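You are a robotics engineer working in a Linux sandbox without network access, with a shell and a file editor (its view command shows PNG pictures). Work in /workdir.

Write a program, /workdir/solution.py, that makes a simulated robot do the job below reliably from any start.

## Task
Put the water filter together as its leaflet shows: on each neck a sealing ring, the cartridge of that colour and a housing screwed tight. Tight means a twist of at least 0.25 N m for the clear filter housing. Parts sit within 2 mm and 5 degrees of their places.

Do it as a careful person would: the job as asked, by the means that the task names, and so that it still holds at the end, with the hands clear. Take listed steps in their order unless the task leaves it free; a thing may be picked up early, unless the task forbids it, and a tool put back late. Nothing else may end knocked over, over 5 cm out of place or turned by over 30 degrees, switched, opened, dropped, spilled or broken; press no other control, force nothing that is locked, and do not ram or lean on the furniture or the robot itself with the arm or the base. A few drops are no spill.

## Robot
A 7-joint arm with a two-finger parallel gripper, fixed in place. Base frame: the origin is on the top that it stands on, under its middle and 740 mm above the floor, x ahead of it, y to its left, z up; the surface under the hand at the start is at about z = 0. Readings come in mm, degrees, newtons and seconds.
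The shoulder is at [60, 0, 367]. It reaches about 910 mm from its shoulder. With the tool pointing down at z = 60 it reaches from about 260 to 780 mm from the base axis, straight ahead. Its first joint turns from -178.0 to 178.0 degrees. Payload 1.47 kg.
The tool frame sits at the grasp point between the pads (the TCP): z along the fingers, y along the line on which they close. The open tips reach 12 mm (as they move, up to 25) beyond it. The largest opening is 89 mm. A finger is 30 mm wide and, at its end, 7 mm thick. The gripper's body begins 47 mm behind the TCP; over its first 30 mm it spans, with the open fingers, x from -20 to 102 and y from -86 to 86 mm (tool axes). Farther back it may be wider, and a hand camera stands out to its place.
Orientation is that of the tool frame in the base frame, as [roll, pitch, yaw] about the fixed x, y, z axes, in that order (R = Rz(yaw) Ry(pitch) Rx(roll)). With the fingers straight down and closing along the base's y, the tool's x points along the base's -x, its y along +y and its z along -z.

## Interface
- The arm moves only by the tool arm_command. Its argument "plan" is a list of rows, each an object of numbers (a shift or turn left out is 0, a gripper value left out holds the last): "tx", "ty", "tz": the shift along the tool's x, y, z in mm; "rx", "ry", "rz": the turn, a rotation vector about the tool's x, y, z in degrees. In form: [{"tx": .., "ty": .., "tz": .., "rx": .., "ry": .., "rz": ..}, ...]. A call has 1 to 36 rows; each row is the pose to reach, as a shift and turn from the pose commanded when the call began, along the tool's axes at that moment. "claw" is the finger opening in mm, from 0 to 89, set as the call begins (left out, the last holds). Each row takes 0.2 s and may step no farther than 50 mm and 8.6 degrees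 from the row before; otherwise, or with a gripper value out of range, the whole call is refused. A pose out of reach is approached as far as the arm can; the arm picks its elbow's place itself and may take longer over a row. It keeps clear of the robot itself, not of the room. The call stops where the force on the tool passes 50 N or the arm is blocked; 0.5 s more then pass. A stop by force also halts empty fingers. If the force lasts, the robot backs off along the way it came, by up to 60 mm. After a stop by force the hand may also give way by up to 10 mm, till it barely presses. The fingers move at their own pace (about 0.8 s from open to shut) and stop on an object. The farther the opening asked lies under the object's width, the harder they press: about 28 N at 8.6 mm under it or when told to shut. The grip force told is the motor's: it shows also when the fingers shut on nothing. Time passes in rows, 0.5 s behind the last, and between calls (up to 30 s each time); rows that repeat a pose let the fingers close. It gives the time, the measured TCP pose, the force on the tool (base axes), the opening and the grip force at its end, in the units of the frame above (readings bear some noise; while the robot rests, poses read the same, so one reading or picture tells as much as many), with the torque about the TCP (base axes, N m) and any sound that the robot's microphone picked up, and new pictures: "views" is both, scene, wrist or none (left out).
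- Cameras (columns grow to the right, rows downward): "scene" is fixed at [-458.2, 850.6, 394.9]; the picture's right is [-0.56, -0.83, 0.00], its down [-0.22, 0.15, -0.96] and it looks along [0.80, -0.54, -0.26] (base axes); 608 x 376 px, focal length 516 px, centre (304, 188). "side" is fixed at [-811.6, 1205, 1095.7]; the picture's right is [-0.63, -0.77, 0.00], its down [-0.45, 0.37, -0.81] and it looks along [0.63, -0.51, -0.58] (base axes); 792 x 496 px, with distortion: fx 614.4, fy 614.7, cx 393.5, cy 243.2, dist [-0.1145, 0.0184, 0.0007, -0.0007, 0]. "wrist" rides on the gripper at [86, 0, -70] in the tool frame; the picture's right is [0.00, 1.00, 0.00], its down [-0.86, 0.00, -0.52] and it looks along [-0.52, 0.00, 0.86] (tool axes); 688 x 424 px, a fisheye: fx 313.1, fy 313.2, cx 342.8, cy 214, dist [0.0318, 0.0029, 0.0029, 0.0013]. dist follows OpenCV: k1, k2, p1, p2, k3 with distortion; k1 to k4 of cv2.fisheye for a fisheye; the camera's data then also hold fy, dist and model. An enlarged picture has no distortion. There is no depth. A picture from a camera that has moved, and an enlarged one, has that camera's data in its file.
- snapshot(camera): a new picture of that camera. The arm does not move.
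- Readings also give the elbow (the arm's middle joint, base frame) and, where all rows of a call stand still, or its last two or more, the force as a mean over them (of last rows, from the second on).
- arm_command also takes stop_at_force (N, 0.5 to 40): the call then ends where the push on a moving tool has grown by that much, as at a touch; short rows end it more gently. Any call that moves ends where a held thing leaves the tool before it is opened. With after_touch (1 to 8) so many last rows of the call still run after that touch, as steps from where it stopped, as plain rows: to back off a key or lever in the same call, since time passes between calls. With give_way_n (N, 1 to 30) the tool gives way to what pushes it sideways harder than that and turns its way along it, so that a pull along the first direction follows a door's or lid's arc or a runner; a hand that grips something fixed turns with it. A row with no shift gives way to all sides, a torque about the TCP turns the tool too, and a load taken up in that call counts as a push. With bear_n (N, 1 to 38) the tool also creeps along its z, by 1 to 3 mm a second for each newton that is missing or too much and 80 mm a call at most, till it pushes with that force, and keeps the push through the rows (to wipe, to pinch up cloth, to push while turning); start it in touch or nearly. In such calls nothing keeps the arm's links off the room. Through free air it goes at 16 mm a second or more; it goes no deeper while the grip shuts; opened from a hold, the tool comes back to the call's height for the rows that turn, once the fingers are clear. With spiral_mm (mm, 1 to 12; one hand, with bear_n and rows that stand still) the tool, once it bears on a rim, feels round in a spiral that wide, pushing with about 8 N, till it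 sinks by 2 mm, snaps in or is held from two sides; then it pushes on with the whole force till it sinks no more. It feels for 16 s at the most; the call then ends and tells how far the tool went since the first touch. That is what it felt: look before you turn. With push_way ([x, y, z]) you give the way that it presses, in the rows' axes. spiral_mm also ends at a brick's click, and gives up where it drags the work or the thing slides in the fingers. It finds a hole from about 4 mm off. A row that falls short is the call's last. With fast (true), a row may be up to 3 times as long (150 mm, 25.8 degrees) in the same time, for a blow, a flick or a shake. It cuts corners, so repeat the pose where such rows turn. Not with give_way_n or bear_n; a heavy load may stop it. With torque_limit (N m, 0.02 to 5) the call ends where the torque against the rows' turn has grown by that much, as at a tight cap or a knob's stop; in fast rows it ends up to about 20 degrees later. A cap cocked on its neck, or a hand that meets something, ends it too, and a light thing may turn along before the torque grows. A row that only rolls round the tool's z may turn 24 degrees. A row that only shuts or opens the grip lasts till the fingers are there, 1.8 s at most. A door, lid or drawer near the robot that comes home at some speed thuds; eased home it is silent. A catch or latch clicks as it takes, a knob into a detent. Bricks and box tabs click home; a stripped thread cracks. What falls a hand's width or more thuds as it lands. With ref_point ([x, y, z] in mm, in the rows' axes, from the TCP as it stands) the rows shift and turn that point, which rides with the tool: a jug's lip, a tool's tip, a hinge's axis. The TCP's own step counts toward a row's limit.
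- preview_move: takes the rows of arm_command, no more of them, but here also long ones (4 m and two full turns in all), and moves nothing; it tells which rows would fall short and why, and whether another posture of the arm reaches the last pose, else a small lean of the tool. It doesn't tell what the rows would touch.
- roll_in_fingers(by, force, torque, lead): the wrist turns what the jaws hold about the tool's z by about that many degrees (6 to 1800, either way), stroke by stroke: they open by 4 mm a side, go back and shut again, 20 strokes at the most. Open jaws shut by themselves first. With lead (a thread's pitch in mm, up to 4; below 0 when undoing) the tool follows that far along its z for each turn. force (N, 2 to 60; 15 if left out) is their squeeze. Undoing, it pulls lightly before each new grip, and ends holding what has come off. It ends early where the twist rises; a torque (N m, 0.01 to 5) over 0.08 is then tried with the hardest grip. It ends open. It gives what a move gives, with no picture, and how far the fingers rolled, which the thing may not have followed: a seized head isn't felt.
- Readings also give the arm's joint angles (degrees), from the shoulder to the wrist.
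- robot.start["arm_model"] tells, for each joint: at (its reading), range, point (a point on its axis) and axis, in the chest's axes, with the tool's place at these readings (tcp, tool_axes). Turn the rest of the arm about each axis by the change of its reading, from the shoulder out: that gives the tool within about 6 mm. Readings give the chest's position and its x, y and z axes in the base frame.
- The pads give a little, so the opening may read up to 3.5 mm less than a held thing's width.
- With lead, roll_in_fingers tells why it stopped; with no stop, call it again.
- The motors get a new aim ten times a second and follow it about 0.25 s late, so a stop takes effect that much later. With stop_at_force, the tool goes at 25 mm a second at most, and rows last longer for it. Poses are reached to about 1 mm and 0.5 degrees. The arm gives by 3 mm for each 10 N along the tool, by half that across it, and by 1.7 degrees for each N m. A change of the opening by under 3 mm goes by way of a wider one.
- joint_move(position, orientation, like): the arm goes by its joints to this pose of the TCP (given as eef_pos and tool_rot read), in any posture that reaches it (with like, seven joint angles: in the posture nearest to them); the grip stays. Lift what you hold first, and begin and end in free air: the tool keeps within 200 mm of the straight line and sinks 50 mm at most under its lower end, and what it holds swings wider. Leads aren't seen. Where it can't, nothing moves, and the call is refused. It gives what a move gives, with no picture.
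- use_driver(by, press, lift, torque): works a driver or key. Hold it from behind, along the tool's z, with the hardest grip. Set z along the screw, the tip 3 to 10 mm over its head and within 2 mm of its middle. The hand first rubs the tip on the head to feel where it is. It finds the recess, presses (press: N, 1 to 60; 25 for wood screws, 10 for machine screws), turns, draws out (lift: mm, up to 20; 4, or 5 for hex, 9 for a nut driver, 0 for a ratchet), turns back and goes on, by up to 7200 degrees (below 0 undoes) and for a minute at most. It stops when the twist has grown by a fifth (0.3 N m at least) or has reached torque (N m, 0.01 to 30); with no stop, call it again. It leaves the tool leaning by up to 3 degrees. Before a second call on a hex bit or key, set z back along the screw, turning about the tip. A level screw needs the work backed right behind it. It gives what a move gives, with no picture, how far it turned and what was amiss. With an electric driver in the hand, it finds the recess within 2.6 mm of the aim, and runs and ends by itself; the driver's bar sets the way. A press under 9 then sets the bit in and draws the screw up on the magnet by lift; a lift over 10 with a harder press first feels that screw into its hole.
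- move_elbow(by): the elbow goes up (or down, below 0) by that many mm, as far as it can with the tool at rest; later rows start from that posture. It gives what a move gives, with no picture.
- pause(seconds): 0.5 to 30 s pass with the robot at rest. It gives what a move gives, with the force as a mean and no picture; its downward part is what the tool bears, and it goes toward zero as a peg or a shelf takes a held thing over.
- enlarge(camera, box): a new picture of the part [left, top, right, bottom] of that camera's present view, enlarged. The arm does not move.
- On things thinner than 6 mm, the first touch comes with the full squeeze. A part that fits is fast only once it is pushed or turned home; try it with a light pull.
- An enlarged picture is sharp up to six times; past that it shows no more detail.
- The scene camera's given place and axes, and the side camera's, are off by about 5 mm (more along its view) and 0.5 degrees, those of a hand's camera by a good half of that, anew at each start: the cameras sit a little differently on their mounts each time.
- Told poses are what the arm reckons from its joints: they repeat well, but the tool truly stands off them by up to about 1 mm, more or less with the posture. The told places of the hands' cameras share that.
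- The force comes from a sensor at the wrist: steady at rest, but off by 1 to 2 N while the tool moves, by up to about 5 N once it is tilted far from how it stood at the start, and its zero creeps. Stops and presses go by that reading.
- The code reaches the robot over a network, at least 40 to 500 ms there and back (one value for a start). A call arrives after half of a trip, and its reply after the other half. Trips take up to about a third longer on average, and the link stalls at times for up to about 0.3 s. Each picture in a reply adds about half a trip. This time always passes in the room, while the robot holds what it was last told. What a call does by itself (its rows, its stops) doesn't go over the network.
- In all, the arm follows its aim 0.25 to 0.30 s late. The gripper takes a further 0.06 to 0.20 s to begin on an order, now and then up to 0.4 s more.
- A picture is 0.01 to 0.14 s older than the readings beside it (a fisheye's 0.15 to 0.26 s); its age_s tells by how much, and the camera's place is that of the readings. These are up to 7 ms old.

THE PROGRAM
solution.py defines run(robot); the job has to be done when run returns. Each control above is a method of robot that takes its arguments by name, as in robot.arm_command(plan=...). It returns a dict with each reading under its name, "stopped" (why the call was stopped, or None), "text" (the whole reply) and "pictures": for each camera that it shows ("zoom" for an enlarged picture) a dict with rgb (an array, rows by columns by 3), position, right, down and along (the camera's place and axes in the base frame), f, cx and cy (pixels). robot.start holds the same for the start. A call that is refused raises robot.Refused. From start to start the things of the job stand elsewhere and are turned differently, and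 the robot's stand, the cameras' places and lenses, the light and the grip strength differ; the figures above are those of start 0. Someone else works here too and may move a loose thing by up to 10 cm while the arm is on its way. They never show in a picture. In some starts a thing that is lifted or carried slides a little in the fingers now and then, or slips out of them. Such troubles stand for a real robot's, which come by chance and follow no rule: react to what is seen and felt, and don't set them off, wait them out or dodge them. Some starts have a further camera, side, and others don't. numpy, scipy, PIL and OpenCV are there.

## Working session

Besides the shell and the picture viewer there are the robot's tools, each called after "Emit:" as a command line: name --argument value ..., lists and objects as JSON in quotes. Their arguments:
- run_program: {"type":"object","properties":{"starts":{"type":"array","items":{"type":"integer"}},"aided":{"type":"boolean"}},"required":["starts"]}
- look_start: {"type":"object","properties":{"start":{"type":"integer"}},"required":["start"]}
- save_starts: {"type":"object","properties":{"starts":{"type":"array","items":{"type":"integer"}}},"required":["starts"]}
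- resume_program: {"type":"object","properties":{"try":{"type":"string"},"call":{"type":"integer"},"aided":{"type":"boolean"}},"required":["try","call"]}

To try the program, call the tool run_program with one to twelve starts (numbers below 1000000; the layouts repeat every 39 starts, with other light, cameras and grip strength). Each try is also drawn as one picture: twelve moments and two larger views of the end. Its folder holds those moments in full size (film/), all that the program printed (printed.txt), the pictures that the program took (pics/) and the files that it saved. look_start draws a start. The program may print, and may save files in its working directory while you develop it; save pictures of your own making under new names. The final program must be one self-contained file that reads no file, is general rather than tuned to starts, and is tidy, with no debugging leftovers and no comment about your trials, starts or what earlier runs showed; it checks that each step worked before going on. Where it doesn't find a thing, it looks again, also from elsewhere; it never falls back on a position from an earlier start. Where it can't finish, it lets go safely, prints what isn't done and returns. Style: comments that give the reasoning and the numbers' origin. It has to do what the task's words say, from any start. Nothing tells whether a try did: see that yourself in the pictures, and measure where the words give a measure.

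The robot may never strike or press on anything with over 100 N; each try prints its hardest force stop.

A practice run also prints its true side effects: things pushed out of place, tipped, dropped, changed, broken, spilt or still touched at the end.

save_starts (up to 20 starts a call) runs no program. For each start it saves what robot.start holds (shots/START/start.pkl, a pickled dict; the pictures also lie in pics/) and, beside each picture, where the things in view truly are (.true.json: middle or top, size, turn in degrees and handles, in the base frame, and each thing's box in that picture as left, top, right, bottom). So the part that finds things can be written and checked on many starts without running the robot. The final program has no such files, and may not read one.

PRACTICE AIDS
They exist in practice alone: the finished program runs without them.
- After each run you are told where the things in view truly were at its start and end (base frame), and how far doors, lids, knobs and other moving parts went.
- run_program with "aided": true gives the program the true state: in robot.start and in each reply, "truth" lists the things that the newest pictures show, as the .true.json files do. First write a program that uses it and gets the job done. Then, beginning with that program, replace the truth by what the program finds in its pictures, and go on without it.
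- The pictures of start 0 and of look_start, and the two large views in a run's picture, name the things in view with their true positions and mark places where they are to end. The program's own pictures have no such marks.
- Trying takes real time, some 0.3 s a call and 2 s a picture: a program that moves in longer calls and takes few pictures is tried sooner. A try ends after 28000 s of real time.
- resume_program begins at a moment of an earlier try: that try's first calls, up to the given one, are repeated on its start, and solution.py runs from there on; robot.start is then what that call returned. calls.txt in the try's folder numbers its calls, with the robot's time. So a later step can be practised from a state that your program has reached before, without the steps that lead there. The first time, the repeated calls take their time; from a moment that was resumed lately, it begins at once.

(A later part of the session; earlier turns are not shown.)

```bash
cd /workdir; cat src/5_find.py; cat src/3_room.py
```

```text
# ---------------------------------------------------------------- finding things by their colours

def greenness(rgb):
    r, g, b = np.moveaxis(cv2.GaussianBlur(rgb.astype(np.float32), (0, 0), 1.0) + 2, -1, 0)
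    # In the dark the grain alone gives any hue.
    return (ramp(np.minimum(g / r, g / b), 1.06, 1.14) * ramp(g, 40, 60)).astype(np.float32)


def find_board(views, guess=None):
    """Lays the green of all pictures on the board's plane and fits the board's rectangle to it."""
    cell = 5.0
    steps = np.arange(-1000, 1000, cell)
    points = np.c_[grid(steps, steps), np.full(len(steps) ** 2, BOARD_TOP)]
    green, bare = np.zeros(len(points), np.float32), np.zeros(len(points), np.float32)
    for view in views:
        pixels = view.pixels(points)
        r, _, b = np.moveaxis(view.rgb.astype(np.float32) + 2, -1, 0)
        green += view.sample(greenness(view.rgb), pixels)
        # Bare wood tells where the board is not; anything else may be hiding it.
        bare += view.sample(ramp(r / b, 1.7, 2.0), pixels)
    evidence = ((green - bare) / np.maximum(green + bare, 1)).reshape(len(steps), -1)
    inside = np.c_[grid(*(np.linspace(-h + 3, h - 3, int(h / 4)) for h in BOARD_HALF)), np.zeros(92 * 37)]

    def misfit(x):
        cells = (Pose.flat(*x)(inside)[:, :2] - steps[0]) / cell
        return -map_coordinates(evidence, cells.T, order=1).mean()

    if guess is None:
        count, labels, stats, _ = cv2.connectedComponentsWithStats(
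            cv2.morphologyEx((evidence > 0.4).astype(np.uint8), cv2.MORPH_CLOSE, np.ones((9, 9), np.uint8)))
        if count < 2:
            return None
        middle = np.argwhere(labels == 1 + stats[1:, cv2.CC_STAT_AREA].argmax()).mean(0) * cell + steps[0]
        starts = sorted((np.r_[middle, yaw] for yaw in range(0, 180, 10)), key=misfit)[:3]
    else:
        starts = [np.r_[guess.p[:2], guess.yaw]]
    best = min((minimize(misfit, x, method="Nelder-Mead",
                         options={"initial_simplex": x + np.vstack([np.zeros(3), np.diag([50, 50, 8])]),
                                  "xatol": 0.3, "fatol": 1e-4}) for x in starts), key=lambda result: result.fun)
    if best.fun > -0.2:
        return None
    board = Pose.flat(*best.x)
    return board if board.local(AXIS)[1] < 0 else Pose.flat(*best.x + (0, 0, 180))


def white_balance(views, board):
    """Gains that bring the board to its green in white light, which leaves grey things grey."""
    points = board(grid(np.linspace(-350, 350, 30), np.linspace(-130, 130, 12), [BOARD_TOP]))
    greens = [view.sample(view.rgb, view.pixels(points))[view.sample(greenness(view.rgb), view.pixels(points)) > 0.8]
              for view in views]
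    return np.array([100.0, 130.0, 109.0]) / np.median(np.vstack(greens), 0)


def silhouette(eyes, radius, low, high, count):
    """The outline of a cylinder on the z axis as seen from each eye: points and their tangents."""
    facing = np.arctan2(eyes[:, 1:2], eyes[:, :1])
    grazing = np.arccos(np.minimum(radius / np.hypot(eyes[:, :1], eyes[:, 1:2]), 1))
    shares = (np.arange(count) + 0.5) / count * 2 - 1
    angles, heights = [], []
    for z, outward in ((low, -1), (high, 1)):
        # An end that faces the eye adds its far edge, the other end its near edge.
        angles.append(facing + np.where((eyes[:, 2:] - z) * outward > 0, np.pi + shares * (np.pi - grazing), shares * grazing))
        heights.append(np.full(count, z))
    along = max(1, int(count * (high - low) / (3 * radius)))
    for side in (-1, 1):
        angles.append(facing + side * grazing + np.zeros(along))
        heights.append(low + (high - low) * (np.arange(along) + 0.5) / along)
    cos, sin = np.cos(np.hstack(angles)), np.sin(np.hstack(angles))
    tangents = np.dstack([-sin, cos, 0 * cos])
    tangents[:, 2 * count:] = UP
    return np.dstack([radius * cos, radius * sin, np.hstack(heights) + 0 * cos]), tangents


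def part_pattern(kind, eyes):
    """Groups of points of a part's frame, each with a weight: above 0 in its colour, below 0 beside it."""
    radius, length = SIZE[kind]
    if kind == "ring":
        return [(circle(20) * 24, 1.0), (circle(14) * 32, -0.6), (circle(8) * 15, -0.4)]
    if kind == "housing":
        mouth = -length / 2
        collar = np.vstack([circle(12) * 23.5 + UP * (mouth + z) for z in (4, 13)])
        return [(collar, 0.75), (circle(3) * 3 + UP * (length / 2 - 2), 0.2),
                (silhouette(eyes, radius - 8, mouth + 30, length / 2 - 10, 4)[0], 0.5),
                (silhouette(eyes, radius + 5, mouth - 5, length / 2 + 3, 6)[0], -0.6),
                (silhouette(eyes, radius + 5, mouth - 5, COLLAR[2] + 4, 8)[0], -0.6)]
    return [(silhouette(eyes, radius - 4, 4 - length / 2, length / 2 - 4, 6)[0], 1.0),
            (silhouette(eyes, radius + 4, -4 - length / 2, length / 2 + 4, 6)[0], -0.8)]


def base_pattern(_):
    deck = grid(np.linspace(-120, 150, 19), (-26, 30), [DECK])
    beside = np.vstack([grid(np.linspace(-120, 150, 10), (BODY_LOW[1] - 30, BODY_HIGH[1] + 30), [DECK]),
                        grid((BODY_LOW[0] - 25, BODY_HIGH[0] + 25), (-35, -15, 5, 25), [DECK])])
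    labels = np.vstack([grid(x + np.linspace(-16, 16, 5), LABEL_Y + np.array([-3, 3]), [DECK]) for x in NECK_X])
    between = grid((-120, -50, -35, 35, 50, 120, 135, 150), (LABEL_Y, 0), [DECK])
    necks = np.vstack([circle(8) * NECK_OUTER + (x, 0, RIM - 3) for x in NECK_X])
    return [(deck, 0.5), (between, 0.5), (beside, -0.5), (labels, -0.3), (necks, -0.2)]


def leaflet_face(across, up):
    """Points of the leaflet's face, at mm across it and at shares of its height."""
    x, share = grid(across, up).T
    return np.c_[x, share * LEAFLET_RUN, share * LEAFLET_HEIGHT]


def leaflet_pattern(_):
    across, up = np.linspace(-1, 1, 15) * (LEAFLET_HALF - 5), np.linspace(0.3, 0.9, 8)
    inside = np.vstack([leaflet_face(across, [0.02]), leaflet_face(across[[0, -1]], up)])
    beside = np.vstack([leaflet_face(across, [0.0]) - (0, 8, 0), leaflet_face(across[[0, -1]] * 1.05, up)])
    return [(leaflet_face(across, up), 0.4), (inside, 0.6), (beside, -0.6)]


class Evidence:
    """How much of one colour several pictures show at given points."""

    def __init__(self, views, colour, masks=None, blur=0.0):
        self.views = views
        masks = masks or [view.free for view in views]
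        self.maps = [np.dstack([view.likeness[colour] * mask, mask]).astype(np.float32) for view, mask in zip(views, masks)]
        if blur:
            self.maps = [cv2.GaussianBlur(image, (0, 0), blur) for image in self.maps]

    def share(self, points, widen):
        """The share of the pictures that show the colour within `widen` pixels of each point."""
        kernel = cv2.getStructuringElement(cv2.MORPH_ELLIPSE, (2 * widen + 1,) * 2)
        total = sum(view.sample(cv2.dilate(image, kernel), view.pixels(points)) for view, image in zip(self.views, self.maps))
        return total[..., 0] / (total[..., 1] + 0.7)

    def match(self, pattern, places, turns):
        """How well the pattern fits at each of many poses: near 1 at best, near 0 on anything even."""
        totals = 0
        for view, image in zip(self.views, self.maps):
            groups = pattern(np.einsum("nij,ni->nj", turns, view.pose.p - places))
            totals = totals + np.array([view.sample(image, view.pixels(points @ turns.transpose(0, 2, 1) + places[:, None])).mean(1)
                                        for points, _ in groups])
        return np.array([weight for _, weight in groups]) @ (totals[..., 0] / (totals[..., 1] + 0.2))

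    def search(self, pattern, start, shift, angle, rounds=7, count=300):
        """The best pose near `start` and its match, by random trials that close in on the best so far."""
        random = np.random.default_rng(0)
        places, turns, matches = start.p[None], start.rot[None], np.array([-9.0])
        for step in range(rounds):
            size = 0.6 ** step
            parents = random.integers(len(places), size=count * (3 if step == 0 else 1))
            moved = places[parents] + random.normal(size=(len(parents), 3)) * shift * size
            turned = Rotation.from_rotvec(random.normal(size=(len(parents), 3)) * angle * size, degrees=True).as_matrix() @ turns[parents]
            places, turns = np.vstack([places, moved]), np.vstack([turns, turned])
            matches = np.r_[matches, self.match(pattern, moved, turned)]
            best = np.argsort(-matches)[:max(3, 20 - 3 * step)]
            places, turns, matches = places[best], turns[best], matches[best]
        return Pose(places[0], turns[0]), matches[0]


def table_points(board, step, heights):
    return board(grid(*(np.arange(-h, h, step) for h in TABLE_HALF), heights))


def find_base(views, board):
    evidence = Evidence(views, "deck", blur=1.5)
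    points = table_points(board, 6.0, [DECK])
    points = points[(evidence.share(points, 1) > 0.55) & (board.local(points)[:, 0] > -450)]
    if len(points) < 100:
        return None
    middle = np.median(points, 0)
    along = bearing(np.linalg.svd(points - middle, full_matrices=False)[2][0])
    tries = [evidence.search(base_pattern, Pose.flat(*middle[:2], along + flip), (18, 18, 0), (0, 0, 6)) for flip in (0, 180)]
    base, match = max(tries, key=lambda found: found[1])
    return base if match > 0.45 else None


def find_leaflet(views, board):
    """The leaflet stands behind the board and faces it; the pose is at the middle of its lower edge."""
    start = board @ Pose((0, BOARD_HALF[1] + 40, 0))
    leaflet, match = Evidence(views, "white", blur=1.5).search(leaflet_pattern, start, (70, 70, 0), (0, 0, 5), rounds=9)
    return leaflet if match > 0.45 else None


def find_napkin(views, board):
    """The checked napkin is red and white close together; gives its middle and its radius."""
    points = table_points(board, 8.0, [12.0])
    share = np.minimum(*(Evidence(views, colour).share(points, 6) for colour in ("ring", "white")))
    points = points[(share > 0.55) & (np.abs(board.local(points)[:, :2]) > BOARD_HALF - 10).any(1)]
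    if len(points) < 60:
        return None
    middle = np.median(points, 0)
    reach = np.linalg.norm(points - middle, axis=1)
    return middle * (1, 1, 0), float(np.percentile(reach[reach < 160], 97))


def open_mask(view, room):
    """Leaves out what has the parts' colours: walls, the plate, the leaflet, the napkin, necks and labels."""
    mask = view.free.copy()
    if view.model:
        pixels = grid(np.arange(view.size[1]), np.arange(view.size[0]))[:, ::-1]
        mask *= (np.abs(room.board.local(view.on_level(pixels, 0))[:, :2]) < TABLE_HALF).all(1).reshape(mask.shape)
    view.paint(mask, grid(*(np.linspace(low - 8, high + 8, 6) for low, high in zip(PLATE_LOW, PLATE_HIGH))))
    if room.leaflet is not None:
        across = np.linspace(-1, 1, 12) * (LEAFLET_HALF + 4)
        view.paint(mask, room.leaflet(grid(across, (0, LEAFLET_DEPTH), [0])))
        for low in np.arange(0, 1, 0.25):
            view.paint(mask, room.leaflet(leaflet_face(across, [low, low + 0.26])))
    if room.napkin is not None:
        view.paint(mask, room.napkin[0] + circle(16) * room.napkin[1] * 0.7)
    for x in NECK_X:
        view.paint(mask, room.base(circle(12) * NECK_OUTER + (x, 0, RIM - 3)))
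        view.paint(mask, room.base(grid(x + LABEL_HALF[0] * np.array([-1, 1]), LABEL_Y + LABEL_HALF[1] * np.array([-1, 1]), [DECK])))
    return mask


def find_parts(views, masks, room, kind, wanted):
    """Up to `wanted` parts of a kind, in any pose, the clearest first."""
    evidence = Evidence(views, kind, masks, blur=1.0)
    points = table_points(room.board, 8.0, np.arange(6.0, 80, 12))
    points = points[(room.support_distance(points) > 0) & (room.fixture_distance(points) > 0)]
    shares = evidence.share(points, 4)
    points, shares = points[shares > 0.45], shares[shares > 0.45]
    found = []
    for _ in range(wanted + 6):
        if len(points) == 0 or sum(match > 0.6 for _, match in found) >= wanted:
            break
        # Among equally good points, the middle of the biggest cluster is the likeliest part.
        top = np.argsort(-shares)[:400]
        crowd = (np.linalg.norm(points[top, None] - points[top], axis=2) < 30).sum(1)
        seed = points[top[np.argmax(shares[top] * np.minimum(crowd, 40))]]
        pose, match = search_part(evidence, room, kind, seed)
        if abs(room.support_distance(Part(kind, pose).outline_points()).min()) > 14:
            match = 0.0
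        if match > 0.35 and all(np.linalg.norm(pose.p - other.pose.p) > 25 for other, _ in found):
            found.append((Part(kind, pose), match))
        keep = (np.linalg.norm(points - seed, axis=1) > 30) & (part_distance(points, Part(kind, pose)) > (25 if match > 0.35 else 0))
        points, shares = points[keep], shares[keep]
    # White and black things can't be told from the napkin's checks and their shadows.
    if room.napkin is not None and kind not in ("white", "black") and sum(match > 0.6 for _, match in found) < wanted:
        part, match = search_napkin(views, room, kind)
        if match > 0.55:
            found = [(part, match)] + [item for item in found if np.linalg.norm(item[0].pose.p - part.pose.p) > 25]
    return sorted(found, key=lambda item: -item[1])[:wanted]


def search_napkin(views, room, kind):
    """The best match for a part that may have fallen on the napkin. The checks have the parts' colours, so all of it is searched."""
    middle, radius = room.napkin
    evidence = Evidence(sorted(views, key=lambda view: np.linalg.norm(view.pixels(middle) - view.centre))[:4], kind, blur=1.0)
    seeds = grid(*[np.arange(-radius, radius, 35)] * 2, [15])
    pose, match = max((search_part(evidence, room, kind, middle + seed) for seed in seeds if np.hypot(*seed[:2]) < radius), key=lambda item: item[1])
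    return Part(kind, pose), match


def search_part(evidence, room, kind, seed):
    """The best pose of a part near a point of its colour: standing, lying or anything between."""
    radius, length = SIZE[kind]
    # The colour of a housing is at its collar, so its pose is searched about that.
    anchor = UP * (-43.0 if kind == "housing" else 0.0)

    def pattern(eyes):
        return [(points - anchor, weight) for points, weight in part_pattern(kind, eyes + anchor)]

    floor = room.floor(seed)[0]
    standing = Pose(np.r_[seed[:2], floor + length / 2] + anchor)
    lying = Pose.along(np.r_[seed[:2], floor + radius], heading(0))
    tries = [evidence.search(pattern, standing, (16, 16, 4), 0.0, rounds=4, count=80),
             evidence.search(pattern, lying, (14, 14, 2), (0, 0, 120), rounds=5, count=150)]
    if kind == "housing":
        other_way = Pose(tries[1][0].p, turn(UP * 180) @ tries[1][0].rot)
        tries.append(evidence.search(pattern, other_way, (3, 3, 1), (0, 0, 8), rounds=3, count=60))
    pose, match = max(tries, key=lambda found: found[1])
    tries = [evidence.search(pattern, pose, 3.0, 4.0, rounds=4, count=80)]
    if match < 0.6:
        tries.append(evidence.search(pattern, Pose(seed), 14.0, 70.0, rounds=8, count=200))
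    pose, match = max(tries, key=lambda found: found[1])
    return Pose.along(pose(-anchor), pose.z), match


# ---------------------------------------------------------------- room to move

def box_distance(points, low, high):
    outside = np.maximum(low - points, points - high)
    return np.linalg.norm(np.maximum(outside, 0), axis=-1) + np.minimum(outside.max(-1), 0)


def cylinder_distance(points, radius, low, high):
    outside = np.stack([np.hypot(points[:, 0], points[:, 1]) - radius,
                        np.maximum(low - points[:, 2], points[:, 2] - high)], -1)
    return np.linalg.norm(np.maximum(outside, 0), axis=-1) + np.minimum(outside.max(-1), 0)


def segment_distance(points, a, b):
    share = np.clip((points - a) @ (b - a) / ((b - a) @ (b - a)), 0, 1)
    return np.linalg.norm(points - a - share[:, None] * (b - a), axis=-1)


def part_distance(points, part):
    return cylinder_distance(part.pose.local(points), part.radius, -part.length / 2, part.length / 2)


class Room:
    """What is known to stand around: the board, the base, the leaflet and the parts."""

    def __init__(self):
        self.board = self.base = self.leaflet = self.napkin = None
        self.loose = []
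        self.stacks = [[] for _ in NECK_X]
        # Till things have been found, anything under this height may be in the way.
        self.unknown_height = LEAFLET_HEIGHT

    def neck(self, index, z=0.0):
        return self.base((NECK_X[index], 0, z))

    def seated(self, kind, index):
        return Part(kind, Pose(self.neck(index, SEAT[kind] + SIZE[kind][1] / 2)))

    def necks(self):
        """The necks as parts, for telling what they hide."""
        return [Part("neck", Pose(self.neck(index, (DECK + RIM) / 2)), (NECK_OUTER - 1, RIM - DECK - 2)) for index in range(3)]

    def parts(self, but=None):
        fitted = [self.seated(kind, index) for index, stack in enumerate(self.stacks) for kind in stack]
        return [part for part in self.loose if part is not but] + fitted

    def floor(self, points):
        """The height of the table, the board or the base's deck under the points."""
        points = np.atleast_2d(points)
        height = np.where((np.abs(self.board.local(points)[:, :2]) < BOARD_HALF).all(1), BOARD_TOP, 0.0)
        if self.base is not None:
            inside = self.base.local(points)[:, :2]
            height[((inside > BODY_LOW) & (inside < BODY_HIGH)).all(1)] = DECK
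        return height

    def support_distance(self, points):
        """The distance from what parts rest on: the table, the board, its rails and the base with its necks."""
        on_board = self.board.local(points)
        x, y, z = on_board.T
        by_rail = np.c_[x - RAILS_X, np.minimum(np.abs(y), np.abs(np.abs(y) - RAILS_APART)), z]
        found = [z, box_distance(on_board, np.r_[-BOARD_HALF, -50], np.r_[BOARD_HALF, BOARD_TOP]),
                 box_distance(by_rail, RAIL_LOW, RAIL_HIGH)]
        if self.base is not None:
            on_base = self.base.local(points)
            found.append(box_distance(on_base, np.r_[BODY_LOW, 0], np.r_[BODY_HIGH, DECK]))
            found += [cylinder_distance(on_base - (x, 0, 0), THREAD_RADIUS, 0, RIM) for x in NECK_X]
        return np.min(found, 0)

    def fixture_distance(self, points, stand=True, napkin=True):
        """The distance from the walls, the shelf, the mast, the robot's stand, the napkin, the tap and the leaflet."""
        on_board = self.board.local(points)
        found = [TABLE_HALF[1] - on_board[:, 1], TABLE_HALF[0] - on_board[:, 0],
                 np.maximum(80 - on_board[:, 1], 735 - points[:, 2]), points[:, 2] - self.unknown_height,
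                 cylinder_distance(points - MAST, 27, 100, 1200)]
        if stand:
            found += [box_distance(points, PLATE_LOW, PLATE_HIGH), cylinder_distance(points, FOOT_RADIUS, 0, 70),
                      cylinder_distance(points - AXIS, COLUMN_RADIUS, 100, 400)]
        if napkin and self.napkin is not None:
            found.append(cylinder_distance(points - self.napkin[0], self.napkin[1], 0, 30))
        if self.base is not None:
            on_base = self.base.local(points)
            found += [segment_distance(on_base, a, b) - 5 for a, b in zip(TAP, TAP[1:])]
        if self.leaflet is not None:
            x, y, z = self.leaflet.local(points).T
            face = (z * LEAFLET_RUN - y * LEAFLET_HEIGHT) / np.hypot(LEAFLET_RUN, LEAFLET_HEIGHT)
            gaps = np.stack([np.abs(x) - LEAFLET_HALF, np.max([face, y - LEAFLET_DEPTH, z - LEAFLET_HEIGHT], 0)], -1)
            found.append(np.linalg.norm(np.maximum(gaps, 0), axis=-1) + np.minimum(gaps.max(-1), 0))
        return np.min(found, 0)

    def clearance(self, balls, but=None, over_support=0.0, stand=True):
        """The narrowest gap between the balls and the room, leaving out the part `but`.

        The supports' heights are known much better than the rest, so the caller may credit
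        the gap to them with `over_support`.
        """
        points = balls[:, :3]
        # The napkin gives way, so it does not bar the grip on a part that has fallen on it.
        on_napkin = but is not None and self.napkin is not None and flat_distance(but.pose.p, self.napkin[0]) < self.napkin[1]
        found = [self.fixture_distance(points, stand, not on_napkin), self.support_distance(points) + over_support]
        found += [part_distance(points, part) for part in self.parts(but)]
        return float((np.min(found, 0) - balls[:, 3]).min())
```

```bash
cd /workdir; cat src/2_arm.py; cat t_plan.py
```

```text
# ---------------------------------------------------------------- the arm

# The wrist lies this far behind the TCP.
WRIST = 247.0


def tip_depth(opening):
    """How far the fingertips reach past the TCP: they swing on links 55 mm long."""
    return np.sqrt(55.0 ** 2 - (opening / 2 - 9.0) ** 2) - 29.9


def finger_balls(opening):
    """The fingers and their links as balls (x, y, z, radius) in the tool frame."""
    tip, half = tip_depth(opening), opening / 2
    balls = [(x, half + 3.5, up, 3.5) for x in (-11.5, -4, 4, 11.5) for up in (3.5, 11, 19, 27, 35)]
    balls += [(x, half + 8, up, 4.5) for x in (-6, 6) for up in (11, 20, 29)]
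    balls += [(x, half + out, up, 9) for x in (-7, 7) for out, up in ((11, 44), (19, 53), (26, 62))]
    # The outer link has a knee. It swings about a pin 35 mm off the middle and 91 mm behind the TCP.
    sin, cos = (half - 9.0) / 55, (tip + 29.9) / 55
    balls += [(x, 35 + out * cos + down * sin, tip + 91 + out * sin - down * cos, 9) for x in (-7, 7) for out, down in ((15, 50), (10, 28))]
    return np.array([(x, side * y, tip - up, r) for side in (-1, 1) for x, y, up, r in balls])


# The gripper's body, its cable box, the flange, and the camera on its strut.
PALM_BALLS = np.array(
    [(x, y, -57, 10) for x in (-12, 0, 12) for y in (-38, -19, 0, 19, 38)]
    + [(x, y, z, 22) for x in (-15, 15) for y in (-28, 0, 28) for z in (-80, -105, -130)]
    + [(-40, 0, z, 20) for z in (-98, -120)] + [(0, 0, -168, 52)]
    + [(91, 0, -79, 21), (70, 0, -98, 9), (55, 0, -110, 9)], float)


def hand_balls(opening):
    return np.vstack([finger_balls(opening), PALM_BALLS])


def placed(balls, pose):
    return np.c_[pose(balls[:, :3]), balls[:, 3]]


def tool_down(side, lean=0.0):
    """Fingers down, the camera toward the bearing `side`; lean swings the fingers that way."""
    return turn(UP * side) @ np.diag([1.0, -1.0, -1.0]) @ turn((0, lean, 0))


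def lean_and_twist(pose):
    """Splits an orientation into a lean and the camera's bearing from straight outward.

    The last joint reads about minus that twist, so it must not be taken through 180.
    """
    lean = swing(-UP, pose.z)
    return turn_of(lean), wrap(bearing(lean.T @ pose.rot[:, 0]) - bearing(pose.p - AXIS))


def divide(start, goal, count):
    """At least `count` poses along a straight line, the start left out."""
    rotation, count = turn_of(start.rot.T @ goal.rot), max(1, int(np.ceil(count)))
    return [Pose(start.p + (goal.p - start.p) * s, start.rot @ turn(rotation * s)) for s in np.arange(1, count + 1) / count]


def straight(start, goal, step, angle=7.5):
    """The same with steps of `step` mm and `angle` degrees at most."""
    return divide(start, goal, max(np.linalg.norm(goal.p - start.p) / step, np.linalg.norm(turn_of(start.rot.T @ goal.rot)) / angle))


def sweep(start, goal, step, bulge=0.0):
    """Poses from start to goal that bend round the robot's column, by `bulge` more, and spare the last joint."""
    ends = [pose.p - AXIS for pose in (start, goal)]
    nearest = min(np.hypot(*ends[0][:2]), np.hypot(*ends[1][:2]), 330.0)
    (lean0, twist0), (lean1, twist1) = lean_and_twist(start), lean_and_twist(goal)

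    def at(s):
        p = ends[0] + (ends[1] - ends[0]) * s
        p[:2] *= max(1.0, (nearest + bulge * np.sin(np.pi * s)) / np.hypot(*p[:2]))
        return Pose(p + AXIS, turn(lean0 + (lean1 - lean0) * s) @ tool_down(bearing(p) + twist0 + (twist1 - twist0) * s))

    shares = np.linspace(0, 1, 41)
    poses = [at(s) for s in shares]
    rows = np.cumsum([0] + [max(np.linalg.norm(b.p - a.p) / step, np.linalg.norm(turn_of(a.rot.T @ b.rot)) / 7.5, 1e-6)
                            for a, b in zip(poses, poses[1:])])
    count = int(np.ceil(rows[-1]))
    return [at(s) for s in np.interp(np.arange(1, count + 1) / count * rows[-1], rows, shares)]


def shoulder_joints(rot):
    """The angles about z, y and z that make up a rotation; of the two answers, that with the last one nearer to 0."""
    angles = np.degrees(np.arctan2([rot[1, 2], np.hypot(*rot[:2, 2]), rot[2, 1]], [rot[0, 2], rot[2, 2], -rot[2, 0]]))
    return angles if abs(angles[2]) <= 90 else wrap(angles * (1, -1, 1) + (180, 0, 180))


def wrist_joints(rot, hinge):
    """The same for the wrist, where the direction of the middle joint's axis, `hinge`, picks the answer."""
    first = bearing(hinge) - 90
    rest = turn(-UP * first) @ rot
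    return wrap(np.r_[first, np.degrees(np.arctan2([rest[0, 2], rest[1, 0]], [rest[2, 2], rest[1, 1]]))])


class Kinematics:
    """The arm's joints, to tell beforehand what is in reach and where the links would be."""

    def __init__(self, start):
        model = start["arm_model"]
        chest = Pose(start["chest position"], np.transpose(start["chest axes"]))
        self.at = np.array(model["at"], float)
        self.limits = np.array(model["range"], float)
        self.points = chest(model["point"])
        self.axes = unit(np.array(model["axis"]) @ chest.rot.T)
        self.tool = Pose.read(start)
        self.stretched = self.chain(np.zeros(7))

    def chain(self, joints):
        rot, shift, points, axes = np.eye(3), np.zeros(3), [], []
        for point, axis, angle in zip(self.points, self.axes, joints - self.at):
            points.append(rot @ point + shift)
            axes.append(rot @ axis)
            rot = rot @ turn(axis * angle)
            shift = points[-1] - rot @ point
        return np.array(points), np.array(axes), Pose(shift, rot) @ self.tool

    def jacobian(self, joints):
        """The tool's pose and how it moves with each joint; a turn of one radian counts like a shift of 200 mm."""
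        points, axes, tool = self.chain(joints)
        return tool, np.hstack([np.cross(axes, tool.p - points), axes * 200]).T

    def leverage(self, joints):
        """The tool's way for one radian of the joints, in its worst direction. Near 0, small steps make the joints fly."""
        return np.linalg.svd(self.jacobian(joints)[1], compute_uv=False)[-1]

    def solve(self, pose, joints):
        """The least change of the joints that reaches the pose, as the arm itself picks it; else None."""
        for _ in range(14):
            joints = np.clip(joints, self.limits[:, 0] + 3, self.limits[:, 1] - 3)
            tool, jacobian = self.jacobian(joints)
            error = np.r_[pose.p - tool.p, cv2.Rodrigues(pose.rot @ tool.rot.T)[0].ravel() * 200]
            if np.linalg.norm(error) < 0.5:
                return joints
            change = np.degrees(jacobian.T @ np.linalg.solve(jacobian @ jacobian.T + 30 * np.eye(6), error))
            joints = joints + change * min(1.0, 25.0 / np.abs(change).max())
        return None

    def postures(self, pose):
        """All kinds of joints that reach a pose with the elbow high, within the joints' ranges or not.

        The wrist stands 76 mm to one side of the tool's axis. Mostly that is the robot's side,
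        but places near the robot are only reached with the wrist swung round, and the elbow with it.
        """
        points, _, tool = self.stretched
        links = np.array([points[3] - points[1], points[5] - points[3]])
        lengths = np.linalg.norm(links, axis=1)
        centre = pose((0, 0, -WRIST)) - points[1]
        sideways = unit(np.cross(pose.z, heading(bearing(centre))))
        around = wrap(np.arange(0, 360, 2.0))
        offset = circle(len(around))[:, :2] @ [np.cross(sideways, pose.z), sideways]
        wrist, hinge = centre - 76 * offset, np.cross(offset, pose.z)
        # Shoulder, elbow and wrist make a triangle, which swivels till the forearm is square to the wrist's hinge.
        span, line = np.linalg.norm(wrist, axis=1, keepdims=True), unit(wrist)
        with np.errstate(invalid="ignore", divide="ignore"):
            corners = np.arccos((lengths ** 2 + span ** 2 - lengths[::-1] ** 2) / (2 * lengths * span))
            slopes = np.arccos(line[:, 2:]) + corners * (-1, 1) - np.arctan2(links[:, 0], links[:, 2])
            forearm = unit(wrist * (1, 1, 0)) * np.sin(slopes[:, 1:]) + UP * np.cos(slopes[:, 1:])
            fixed = line * (forearm * line).sum(1, keepdims=True)
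            a, b, c = ((vector * hinge).sum(1, keepdims=True) for vector in (forearm - fixed, np.cross(line, forearm), fixed))
            swivels = wrap(np.degrees(np.arctan2(b, a) + np.arccos(-c / np.hypot(a, b)) * (-1, 1)))
        taken = []
        for i, swivel in sorted(((i, swivels[i, k]) for i, k in np.argwhere(np.abs(swivels) < 70)), key=lambda item: abs(item[1])):
            if all(max(abs(around[i] - other), abs(swivel - swivelled)) > 12 for other, swivelled in taken):
                taken.append((around[i], swivel))
                upper, fore = np.degrees(slopes[i])
                upper_arm, lower_arm = (turn(line[i] * swivel) @ turn(UP * bearing(line[i])) @ turn((0, slope, 0)) for slope in (upper, fore))
                yield np.r_[shoulder_joints(upper_arm), fore - upper, wrist_joints(lower_arm.T @ pose.rot @ tool.rot.T, hinge[i] @ lower_arm)]

    def track(self, path, joints):
        """The joints at the start and along the path; None if the arm would fall short."""
        found = [joints]
        for pose in path:
            found.append(self.solve(pose, found[-1]))
            if found[-1] is None:
                return None
        return found

    def link_balls(self, joints):
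        """The wrist, the forearm, which runs back along the fifth axis, the elbow with its motor on the right, and the upper arm's end."""
        points, axes, tool = self.chain(joints)
        wrist = [np.r_[tool((0, 0, -z)), 50] for z in (205, 245)]
        forearm = [np.r_[points[5] - axes[4] * back, 65] for back in range(0, 301, 60)]
        return np.array(wrist + forearm + [np.r_[points[3], 58], np.r_[points[3] - axes[3] * 55, 52], np.r_[points[2], 45]])


class Arm:
    """Sends poses of the base frame to the robot and keeps the latest readings."""

    def __init__(self, robot):
        self.robot = robot
        self.kinematics = Kinematics(robot.start)
        self.reply = robot.start
        self.aim = Pose.read(robot.start)
        # The part in the fingers, with its pose in the tool frame.
        self.held = None

    @property
    def pose(self):
        return Pose.read(self.reply)

    @property
    def joints(self):
        return np.array(self.reply["joint angles"], float)

    @property
    def opening(self):
        return self.reply["gripper_width"]

    def rows(self, poses):
        rows, last = [], np.zeros(3)
        for pose in poses:
            rotation = turn_of(self.aim.rot.T @ pose.rot)
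            # Past half a turn the vector flips; the long way round keeps the rows continuous.
            other = rotation - 360 * unit(rotation)
            last = other if np.linalg.norm(other - last) < np.linalg.norm(rotation - last) else rotation
            values = np.r_[self.aim.local(pose.p), last]
            rows.append(dict(zip(("tx", "ty", "tz", "rx", "ry", "rz"), map(float, values))))
        return rows

    def can_follow(self, poses):
        picked = [poses[i] for i in sorted(set(np.linspace(0, len(poses) - 1, 36).round().astype(int)))]
        try:
            return "fall short" not in self.robot.preview_move(plan=self.rows(picked))["text"]
        except self.robot.Refused:
            return False

    def take_reply(self, reply):
        """Notes a reply; the fingers close further as soon as a held part has left them."""
        self.reply = reply
        if self.held is not None and self.opening < GRIP_WIDTH[self.held.kind] - 7:
            name, self.held = name_of(self.held.kind), None
            self.rejoin()
            raise Trouble("the %s slipped out of the fingers" % name)

    def send(self, poses, **options):
        """Follows the poses; returns why it stopped early, or None. A row may step 50 mm and 8.6 degrees at most."""
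        poses = [pose for a, b in zip([self.aim] + poses, poses) for pose in straight(a, b, 48.0, 8.2)]
        for first in range(0, len(poses), 36):
            chunk = poses[first:first + 36]
            reply = self.robot.arm_command(plan=self.rows(chunk), **options)
            self.aim = Pose.read(reply) if reply["stopped"] else chunk[-1]
            self.take_reply(reply)
            if reply["stopped"]:
                return reply["stopped"]
        return None

    def follow(self, poses):
        """Follows the poses through free air and comes to rest, so that pictures are sharp."""
        stopped = self.send(poses + poses[-1:])
        miss, twist = self.pose.p - self.aim.p, turn_of(self.aim.rot.T @ self.pose.rot)
        # The joints stick within about 1 mm of their aim. More than that is a true offset; of less, a third is taken for one.
        share = 1.0 if np.linalg.norm(miss) > 2 or np.linalg.norm(twist) > 1.5 else 0.33
        self.aim = Pose(self.aim.p + miss * share, self.aim.rot @ turn(twist * share))
        if stopped or np.linalg.norm(miss) > 10:
            raise Trouble("the arm did not arrive: %s" % (stopped or "it fell short"))

    def go(self, goal, step=30.0):
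        self.follow(straight(self.aim, goal, step))

    def go_by_joints(self, pose, joints):
        orientation = Rotation.from_matrix(pose.rot).as_euler("xyz", degrees=True)
        reply = self.robot.joint_move(position=pose.p.tolist(), orientation=orientation.tolist(), like=joints.tolist())
        self.aim = Pose.read(reply)
        self.take_reply(reply)
        if reply["stopped"]:
            raise Trouble("the arm did not arrive: " + reply["stopped"])

    def feel(self, goal, force, slow=10.0):
        """Goes toward a pose in a guarded move, the last `slow` mm at 7 mm a second; True if something pushed back."""
        way = goal.p - self.aim.p
        near = goal.shifted(-unit(way) * min(slow, np.linalg.norm(way)))
        return self.send(straight(self.aim, near, 4.5) + straight(near, goal, 1.4) + [goal], stop_at_force=force) is not None

    def push_down(self, force, **options):
        self.send([self.aim] * 15, bear_n=force, push_way=(-UP @ self.aim.rot).tolist(), **options)

    def claw(self, opening):
        self.held = None
        self.send([self.aim], claw=float(opening))

    def open_to(self, opening):
        if abs(self.opening - opening) > 1.5:
            self.claw(opening)

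    def rejoin(self):
        """Takes the measured pose for the aim: friction and pushing make the two drift apart."""
        self.aim = self.pose
"""offline planner test: python3 t_plan.py [-v] [-r seed] layouts..."""
import sys,pickle,glob,json,time,traceback
import core
from core import *
np.set_printoptions(suppress=True,precision=0,linewidth=200)
def things(s):
    th={}
    for f in glob.glob(f'shots/{s}/pics/*.true.json'):
        for t in json.load(open(f))['things']: th[(t['name'],tuple(t['centre']))]=t
    return list(th.values())
class Refused(Exception): pass
class Fake:
    Refused=Refused
    def __init__(s,start):
        s.start=start; s.K=Kinematics(start); s.j=np.array(start['joint angles']); s.cmd=Pose.read(start); s.w=88.8; s.grip=0; s.t=0; s.calls=0; s.lev=99; s.rolls=0; s.j7=0; s.refs=0; s.heldhops=0; s.hops=0; s.jump=0; s.short=0; s.top=0; s.tilt=0; s.tops=[]; s.j5=0
    def reply(s,stopped=None):
        s.calls+=1; _,_,P=s.K.chain(s.j); pts=s.K.chain(s.j)[0]
        return {'eef_pos':P.p.tolist(),'tool_rot':Rotation.from_matrix(P.rot).as_euler('xyz',degrees=True).tolist(),'joint angles':s.j.tolist(),'gripper_width':s.w,'grasp_force':0,'stopped':stopped,'time':s.t,'elbow':pts[3],'force':[0,0,0]}
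    def poses(s,plan): return [s.cmd@Pose((r['tx'],r['ty'],r['tz']),turn((r['rx'],r['ry'],r['rz']))) for r in plan]
    def run(s,poses):
        for P in poses:
            j=s.K.solve(P,s.j)
            if j is None: s.short+=1; s.cmd=s.K.chain(s.j)[2]; return
            s.jump=max(s.jump,np.abs(j-s.j)[:6].max()); s.j=j; s.cmd=P; s.j5=max(s.j5,np.abs(j[[0,2,4]]).max()); s.lev=min(s.lev,s.K.leverage(j)); s.t+=.2
            if V and s.K.leverage(j)<19: print('      LOW %.0f'%s.K.leverage(j),[f.name for f in traceback.extract_stack()[3:-2]],P.p,j)
    def arm_command(s,plan,claw=None,**k):
        if claw is not None: s.w=max(claw,s.grip if claw==0 else 0); s.t+=1
        s.run(s.poses(plan)); s.t+=.5; return s.reply()
    def preview_move(s,plan): return {'text':'ok' if s.K.track(s.poses(plan),s.j) else 'fall short'}
    def joint_move(s,position,orientation,like):
        like=np.array(like); u=np.random.default_rng(np.abs(np.round(like[:6]/14)+50).astype(int)).random(); v=np.random.default_rng(np.abs(like*100).astype(int)).random()
        bad=s.K.chain(like)[0][3][1]>60 and like[1]<-28; odd=like[5]<-10
        if v<((1 if u<.25 else .7 if u<.6 else .1) if bad else (1 if u<.06 else .5 if u<.2 else 0) if odd else (1 if u<.01 else .02)): s.refs+=1; raise Refused('no way')
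        P,J=s.K.jacobian(like); n=np.linalg.svd(J)[2][-1]
        j=s.K.solve(P,like+n*.055*(n@(s.K.limits.mean(1)-like)))
        j0=s.j; s.j=like if j is None else j; s.cmd=s.K.chain(s.j)[2]
        if s.job.held is not None:
            for q in np.linspace(j0,s.j,5): Q=s.K.chain(q)[2]; s.top=max(s.top,Q.p[2]); s.tilt=max(s.tilt,angle_between(Q.z,-UP))
        pass; s.t+=1.5; s.hops+=1; s.heldhops+=s.job.held is not None; return s.reply()
    def roll_in_fingers(s,by,**k):
        if s.j[6]+by>125: s.j7+=1
        s.rolls+=by; s.run([s.cmd@Pose(rot=turn(UP*a)) for a in range(12,by+1,12)]); s.t+=8; s.w=72
        return s.reply('torque asked for' if s.rolls%1080==0 else None)
V='-v' in sys.argv; FLIP=-90 if '-f' in sys.argv else 90
class Sim(Job):
    def close_up(self,*a): self.pics+=1; return None
    def snapshot(self): self.pics+=1; return View(self.lens)
    def measure_held(self,view): pass
    def take(self,part,grips):
        self.robot.grip=GRIP_WIDTH[part.kind]; r=super().take(part,grips); self.robot.grip=0
        if V and r: print('   took',part.kind,part.pose.p,'angle %.0f'%angle_in_hand(self.held),self.joints)
        return r
    def set_down(self,*a):
        self.sets+=1; p=super().set_down(*a); p.pose=resting(p,self.room).pose
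        if V: print('   set',p.kind,p.pose.p,p.pose.z*57,self.joints)
        return p
    def sits_home(self,part,index): return True
    def travel(self,goals,work=lambda g:[],choice=4):
        t=time.time(); h=self.robot.hops; r=super().travel(goals,work,choice)
        if V and (r is None or self.robot.hops>h or time.time()-t>3): print('     travel',sys._getframe(1).f_code.co_name,None if r is None else r.p,'hops',self.robot.hops-h,self.joints,'%.1fs'%(time.time()-t))
        if r is None and sys._getframe(1).f_code.co_name=='face': self.blind+=1
        self.detours+=self.robot.hops>h
        R=self.robot
        if R.top: R.tops.append('%d/%d'%(R.top,R.tilt)); R.top=R.tilt=0
        return r
core.measure_part=lambda views,part,b,room:(part,1.0)
core.fit_part=lambda views,part,*a,**k:(part,1.0)
core.fit_base=lambda views,base,*a:(base,1.0)
core.upside_down=lambda v,p:False
def layout(s,job,rng,shake):
    T=things(s); rings=[t for t in T if 'ring' in t['name']]; y=rings[0]['yaw']+180
    r=np.array([t['centre'] for t in rings]); B=Pose.flat(*(r.mean(0)[:2]+215*heading(y)[:2]),y)
    if len(rings)!=3 or B.local(AXIS)[1]>0:
        b=[t for t in T if 'board' in t['name']][0]; B=Pose.flat(*b['centre'][:2],b['yaw'])
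    room=job.room; room.board=B; base=B@Pose((-15,-60,0))
    L=[t for t in T if 'leaflet' in t['name']]
    leaf=(Pose.flat(*L[0]['centre'][:2],L[0]['yaw']) if L else B@Pose((50,275,0)))@Pose((0,-91,0))
    N=[t for t in T if 'napkin' in t['name']]; nap=(np.r_[N[0]['centre'][:2],0],110.) if N else None
    parts=[Part('ring',B@Pose((-215,v,22))) for v in (-95,0,95)]
    for t in T:
        k='housing' if 'housing' in t['name'] else t['name'].split()[0] if 'cartridge' in t['name'] else None
        if k: parts.append(Part(k,Pose.along(t['centre'],heading(t['yaw']+FLIP) if t['tilt']>45 else UP)))
    if not L:
        def gap(u):
            room.leaflet=B@Pose((u,184,0)); return min(30,min(room.fixture_distance(p.outline_points()).min() for p in parts))
        room.unknown_height=-np.inf; leaf=B@Pose((max((50,20,80,-11,110),key=gap),184,0)); room.leaflet=None; room.unknown_height=LEAFLET_HEIGHT
    return base,leaf,nap,parts
def one(s,seed):
    rng=np.random.default_rng(seed); st=pickle.load(open(f'shots/{s}/start.pkl','rb')); R=Fake(st); job=Sim(R); R.job=job; job.pics=job.sets=job.blind=job.detours=0
    base,leaf,nap,parts=layout(s,job,rng,0); room=job.room; t0=time.time(); note=''
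    try:
        job.go(raised(job.aim,320)); job.look_round(NEAR_SPOTS)
        room.base,room.leaflet,room.napkin=base,leaf,nap; room.unknown_height=OVER_PARTS
        nb=len(job.base_views()); job.labels=COLOURS; room.unknown_height=-np.inf; room.loose=parts
        if nb<3: note+=' baseviews%d'%nb
        if seed:
            for p in parts:
                if rng.random()<.4:
                    for _ in range(30):
                        q=Part(p.kind,p.pose.shifted(heading(rng.uniform(0,360))*rng.uniform(30,100)))
                        if seed%2==0 and q.kind!='ring': q.pose=Pose.along(q.pose.p,heading(rng.uniform(0,360)))
                        q=resting(q,room); pts=q.outline_points()
                        if room.clearance(np.c_[pts,np.zeros(len(pts))],but=p,over_support=10)>9 and np.ptp(room.floor(pts))==0 and room.floor(pts)[0]<DECK and (np.abs(room.board.local(q.pose.p)[:2])<TABLE_HALF-40).all(): p.pose=q.pose; break
        while min(map(len,room.stacks))<3:
            k,i=job.next_step()
            if not any(p.kind==k for p in room.loose): room.stacks[i].append(k); note+=' no-'+k; continue
            if V: print('fit',k,i)
            try: job.fit(k,i)
            except Trouble as e:
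                p=min((p for p in room.loose if p.kind==k),key=lambda p:flat_distance(p.pose.p,room.neck(i)),default=None)
                note+=' FAIL[%s %d: %s %s]'%(k,i,e,None if p is None else (p.pose.p,p.pose.z*57,round(flat_distance(p.pose.p,AXIS))))
                if job.held is None and p is not None: room.loose.remove(p)
                job.held=None; room.stacks[i].append(k); job.let_go()
    except Exception: note+=traceback.format_exc()[-500:]
    note+=' jmax%d tops '%R.j5+' '.join(R.tops)
    if R.j7: note+=' J7x%d'%R.j7
    print(s,seed,'t%.0f calls %d pics %d sets %d blind %d detours %d hops %d/%d ref %d/%d lev %.0f jump %.0f short %d cpu %.0f'%(R.t,R.calls,job.pics,job.sets,job.blind,job.detours,R.hops,R.heldhops,R.refs,len(job.refused),R.lev,R.jump,R.short,time.time()-t0),note,flush=True)
if __name__=='__main__':
    a=[x for x in sys.argv[1:] if x not in ('-v','-f')]; seed=0
    if a and a[0]=='-r': seed=int(a[1]); a=a[2:]
    for s in map(int,a): one(s,seed)
```

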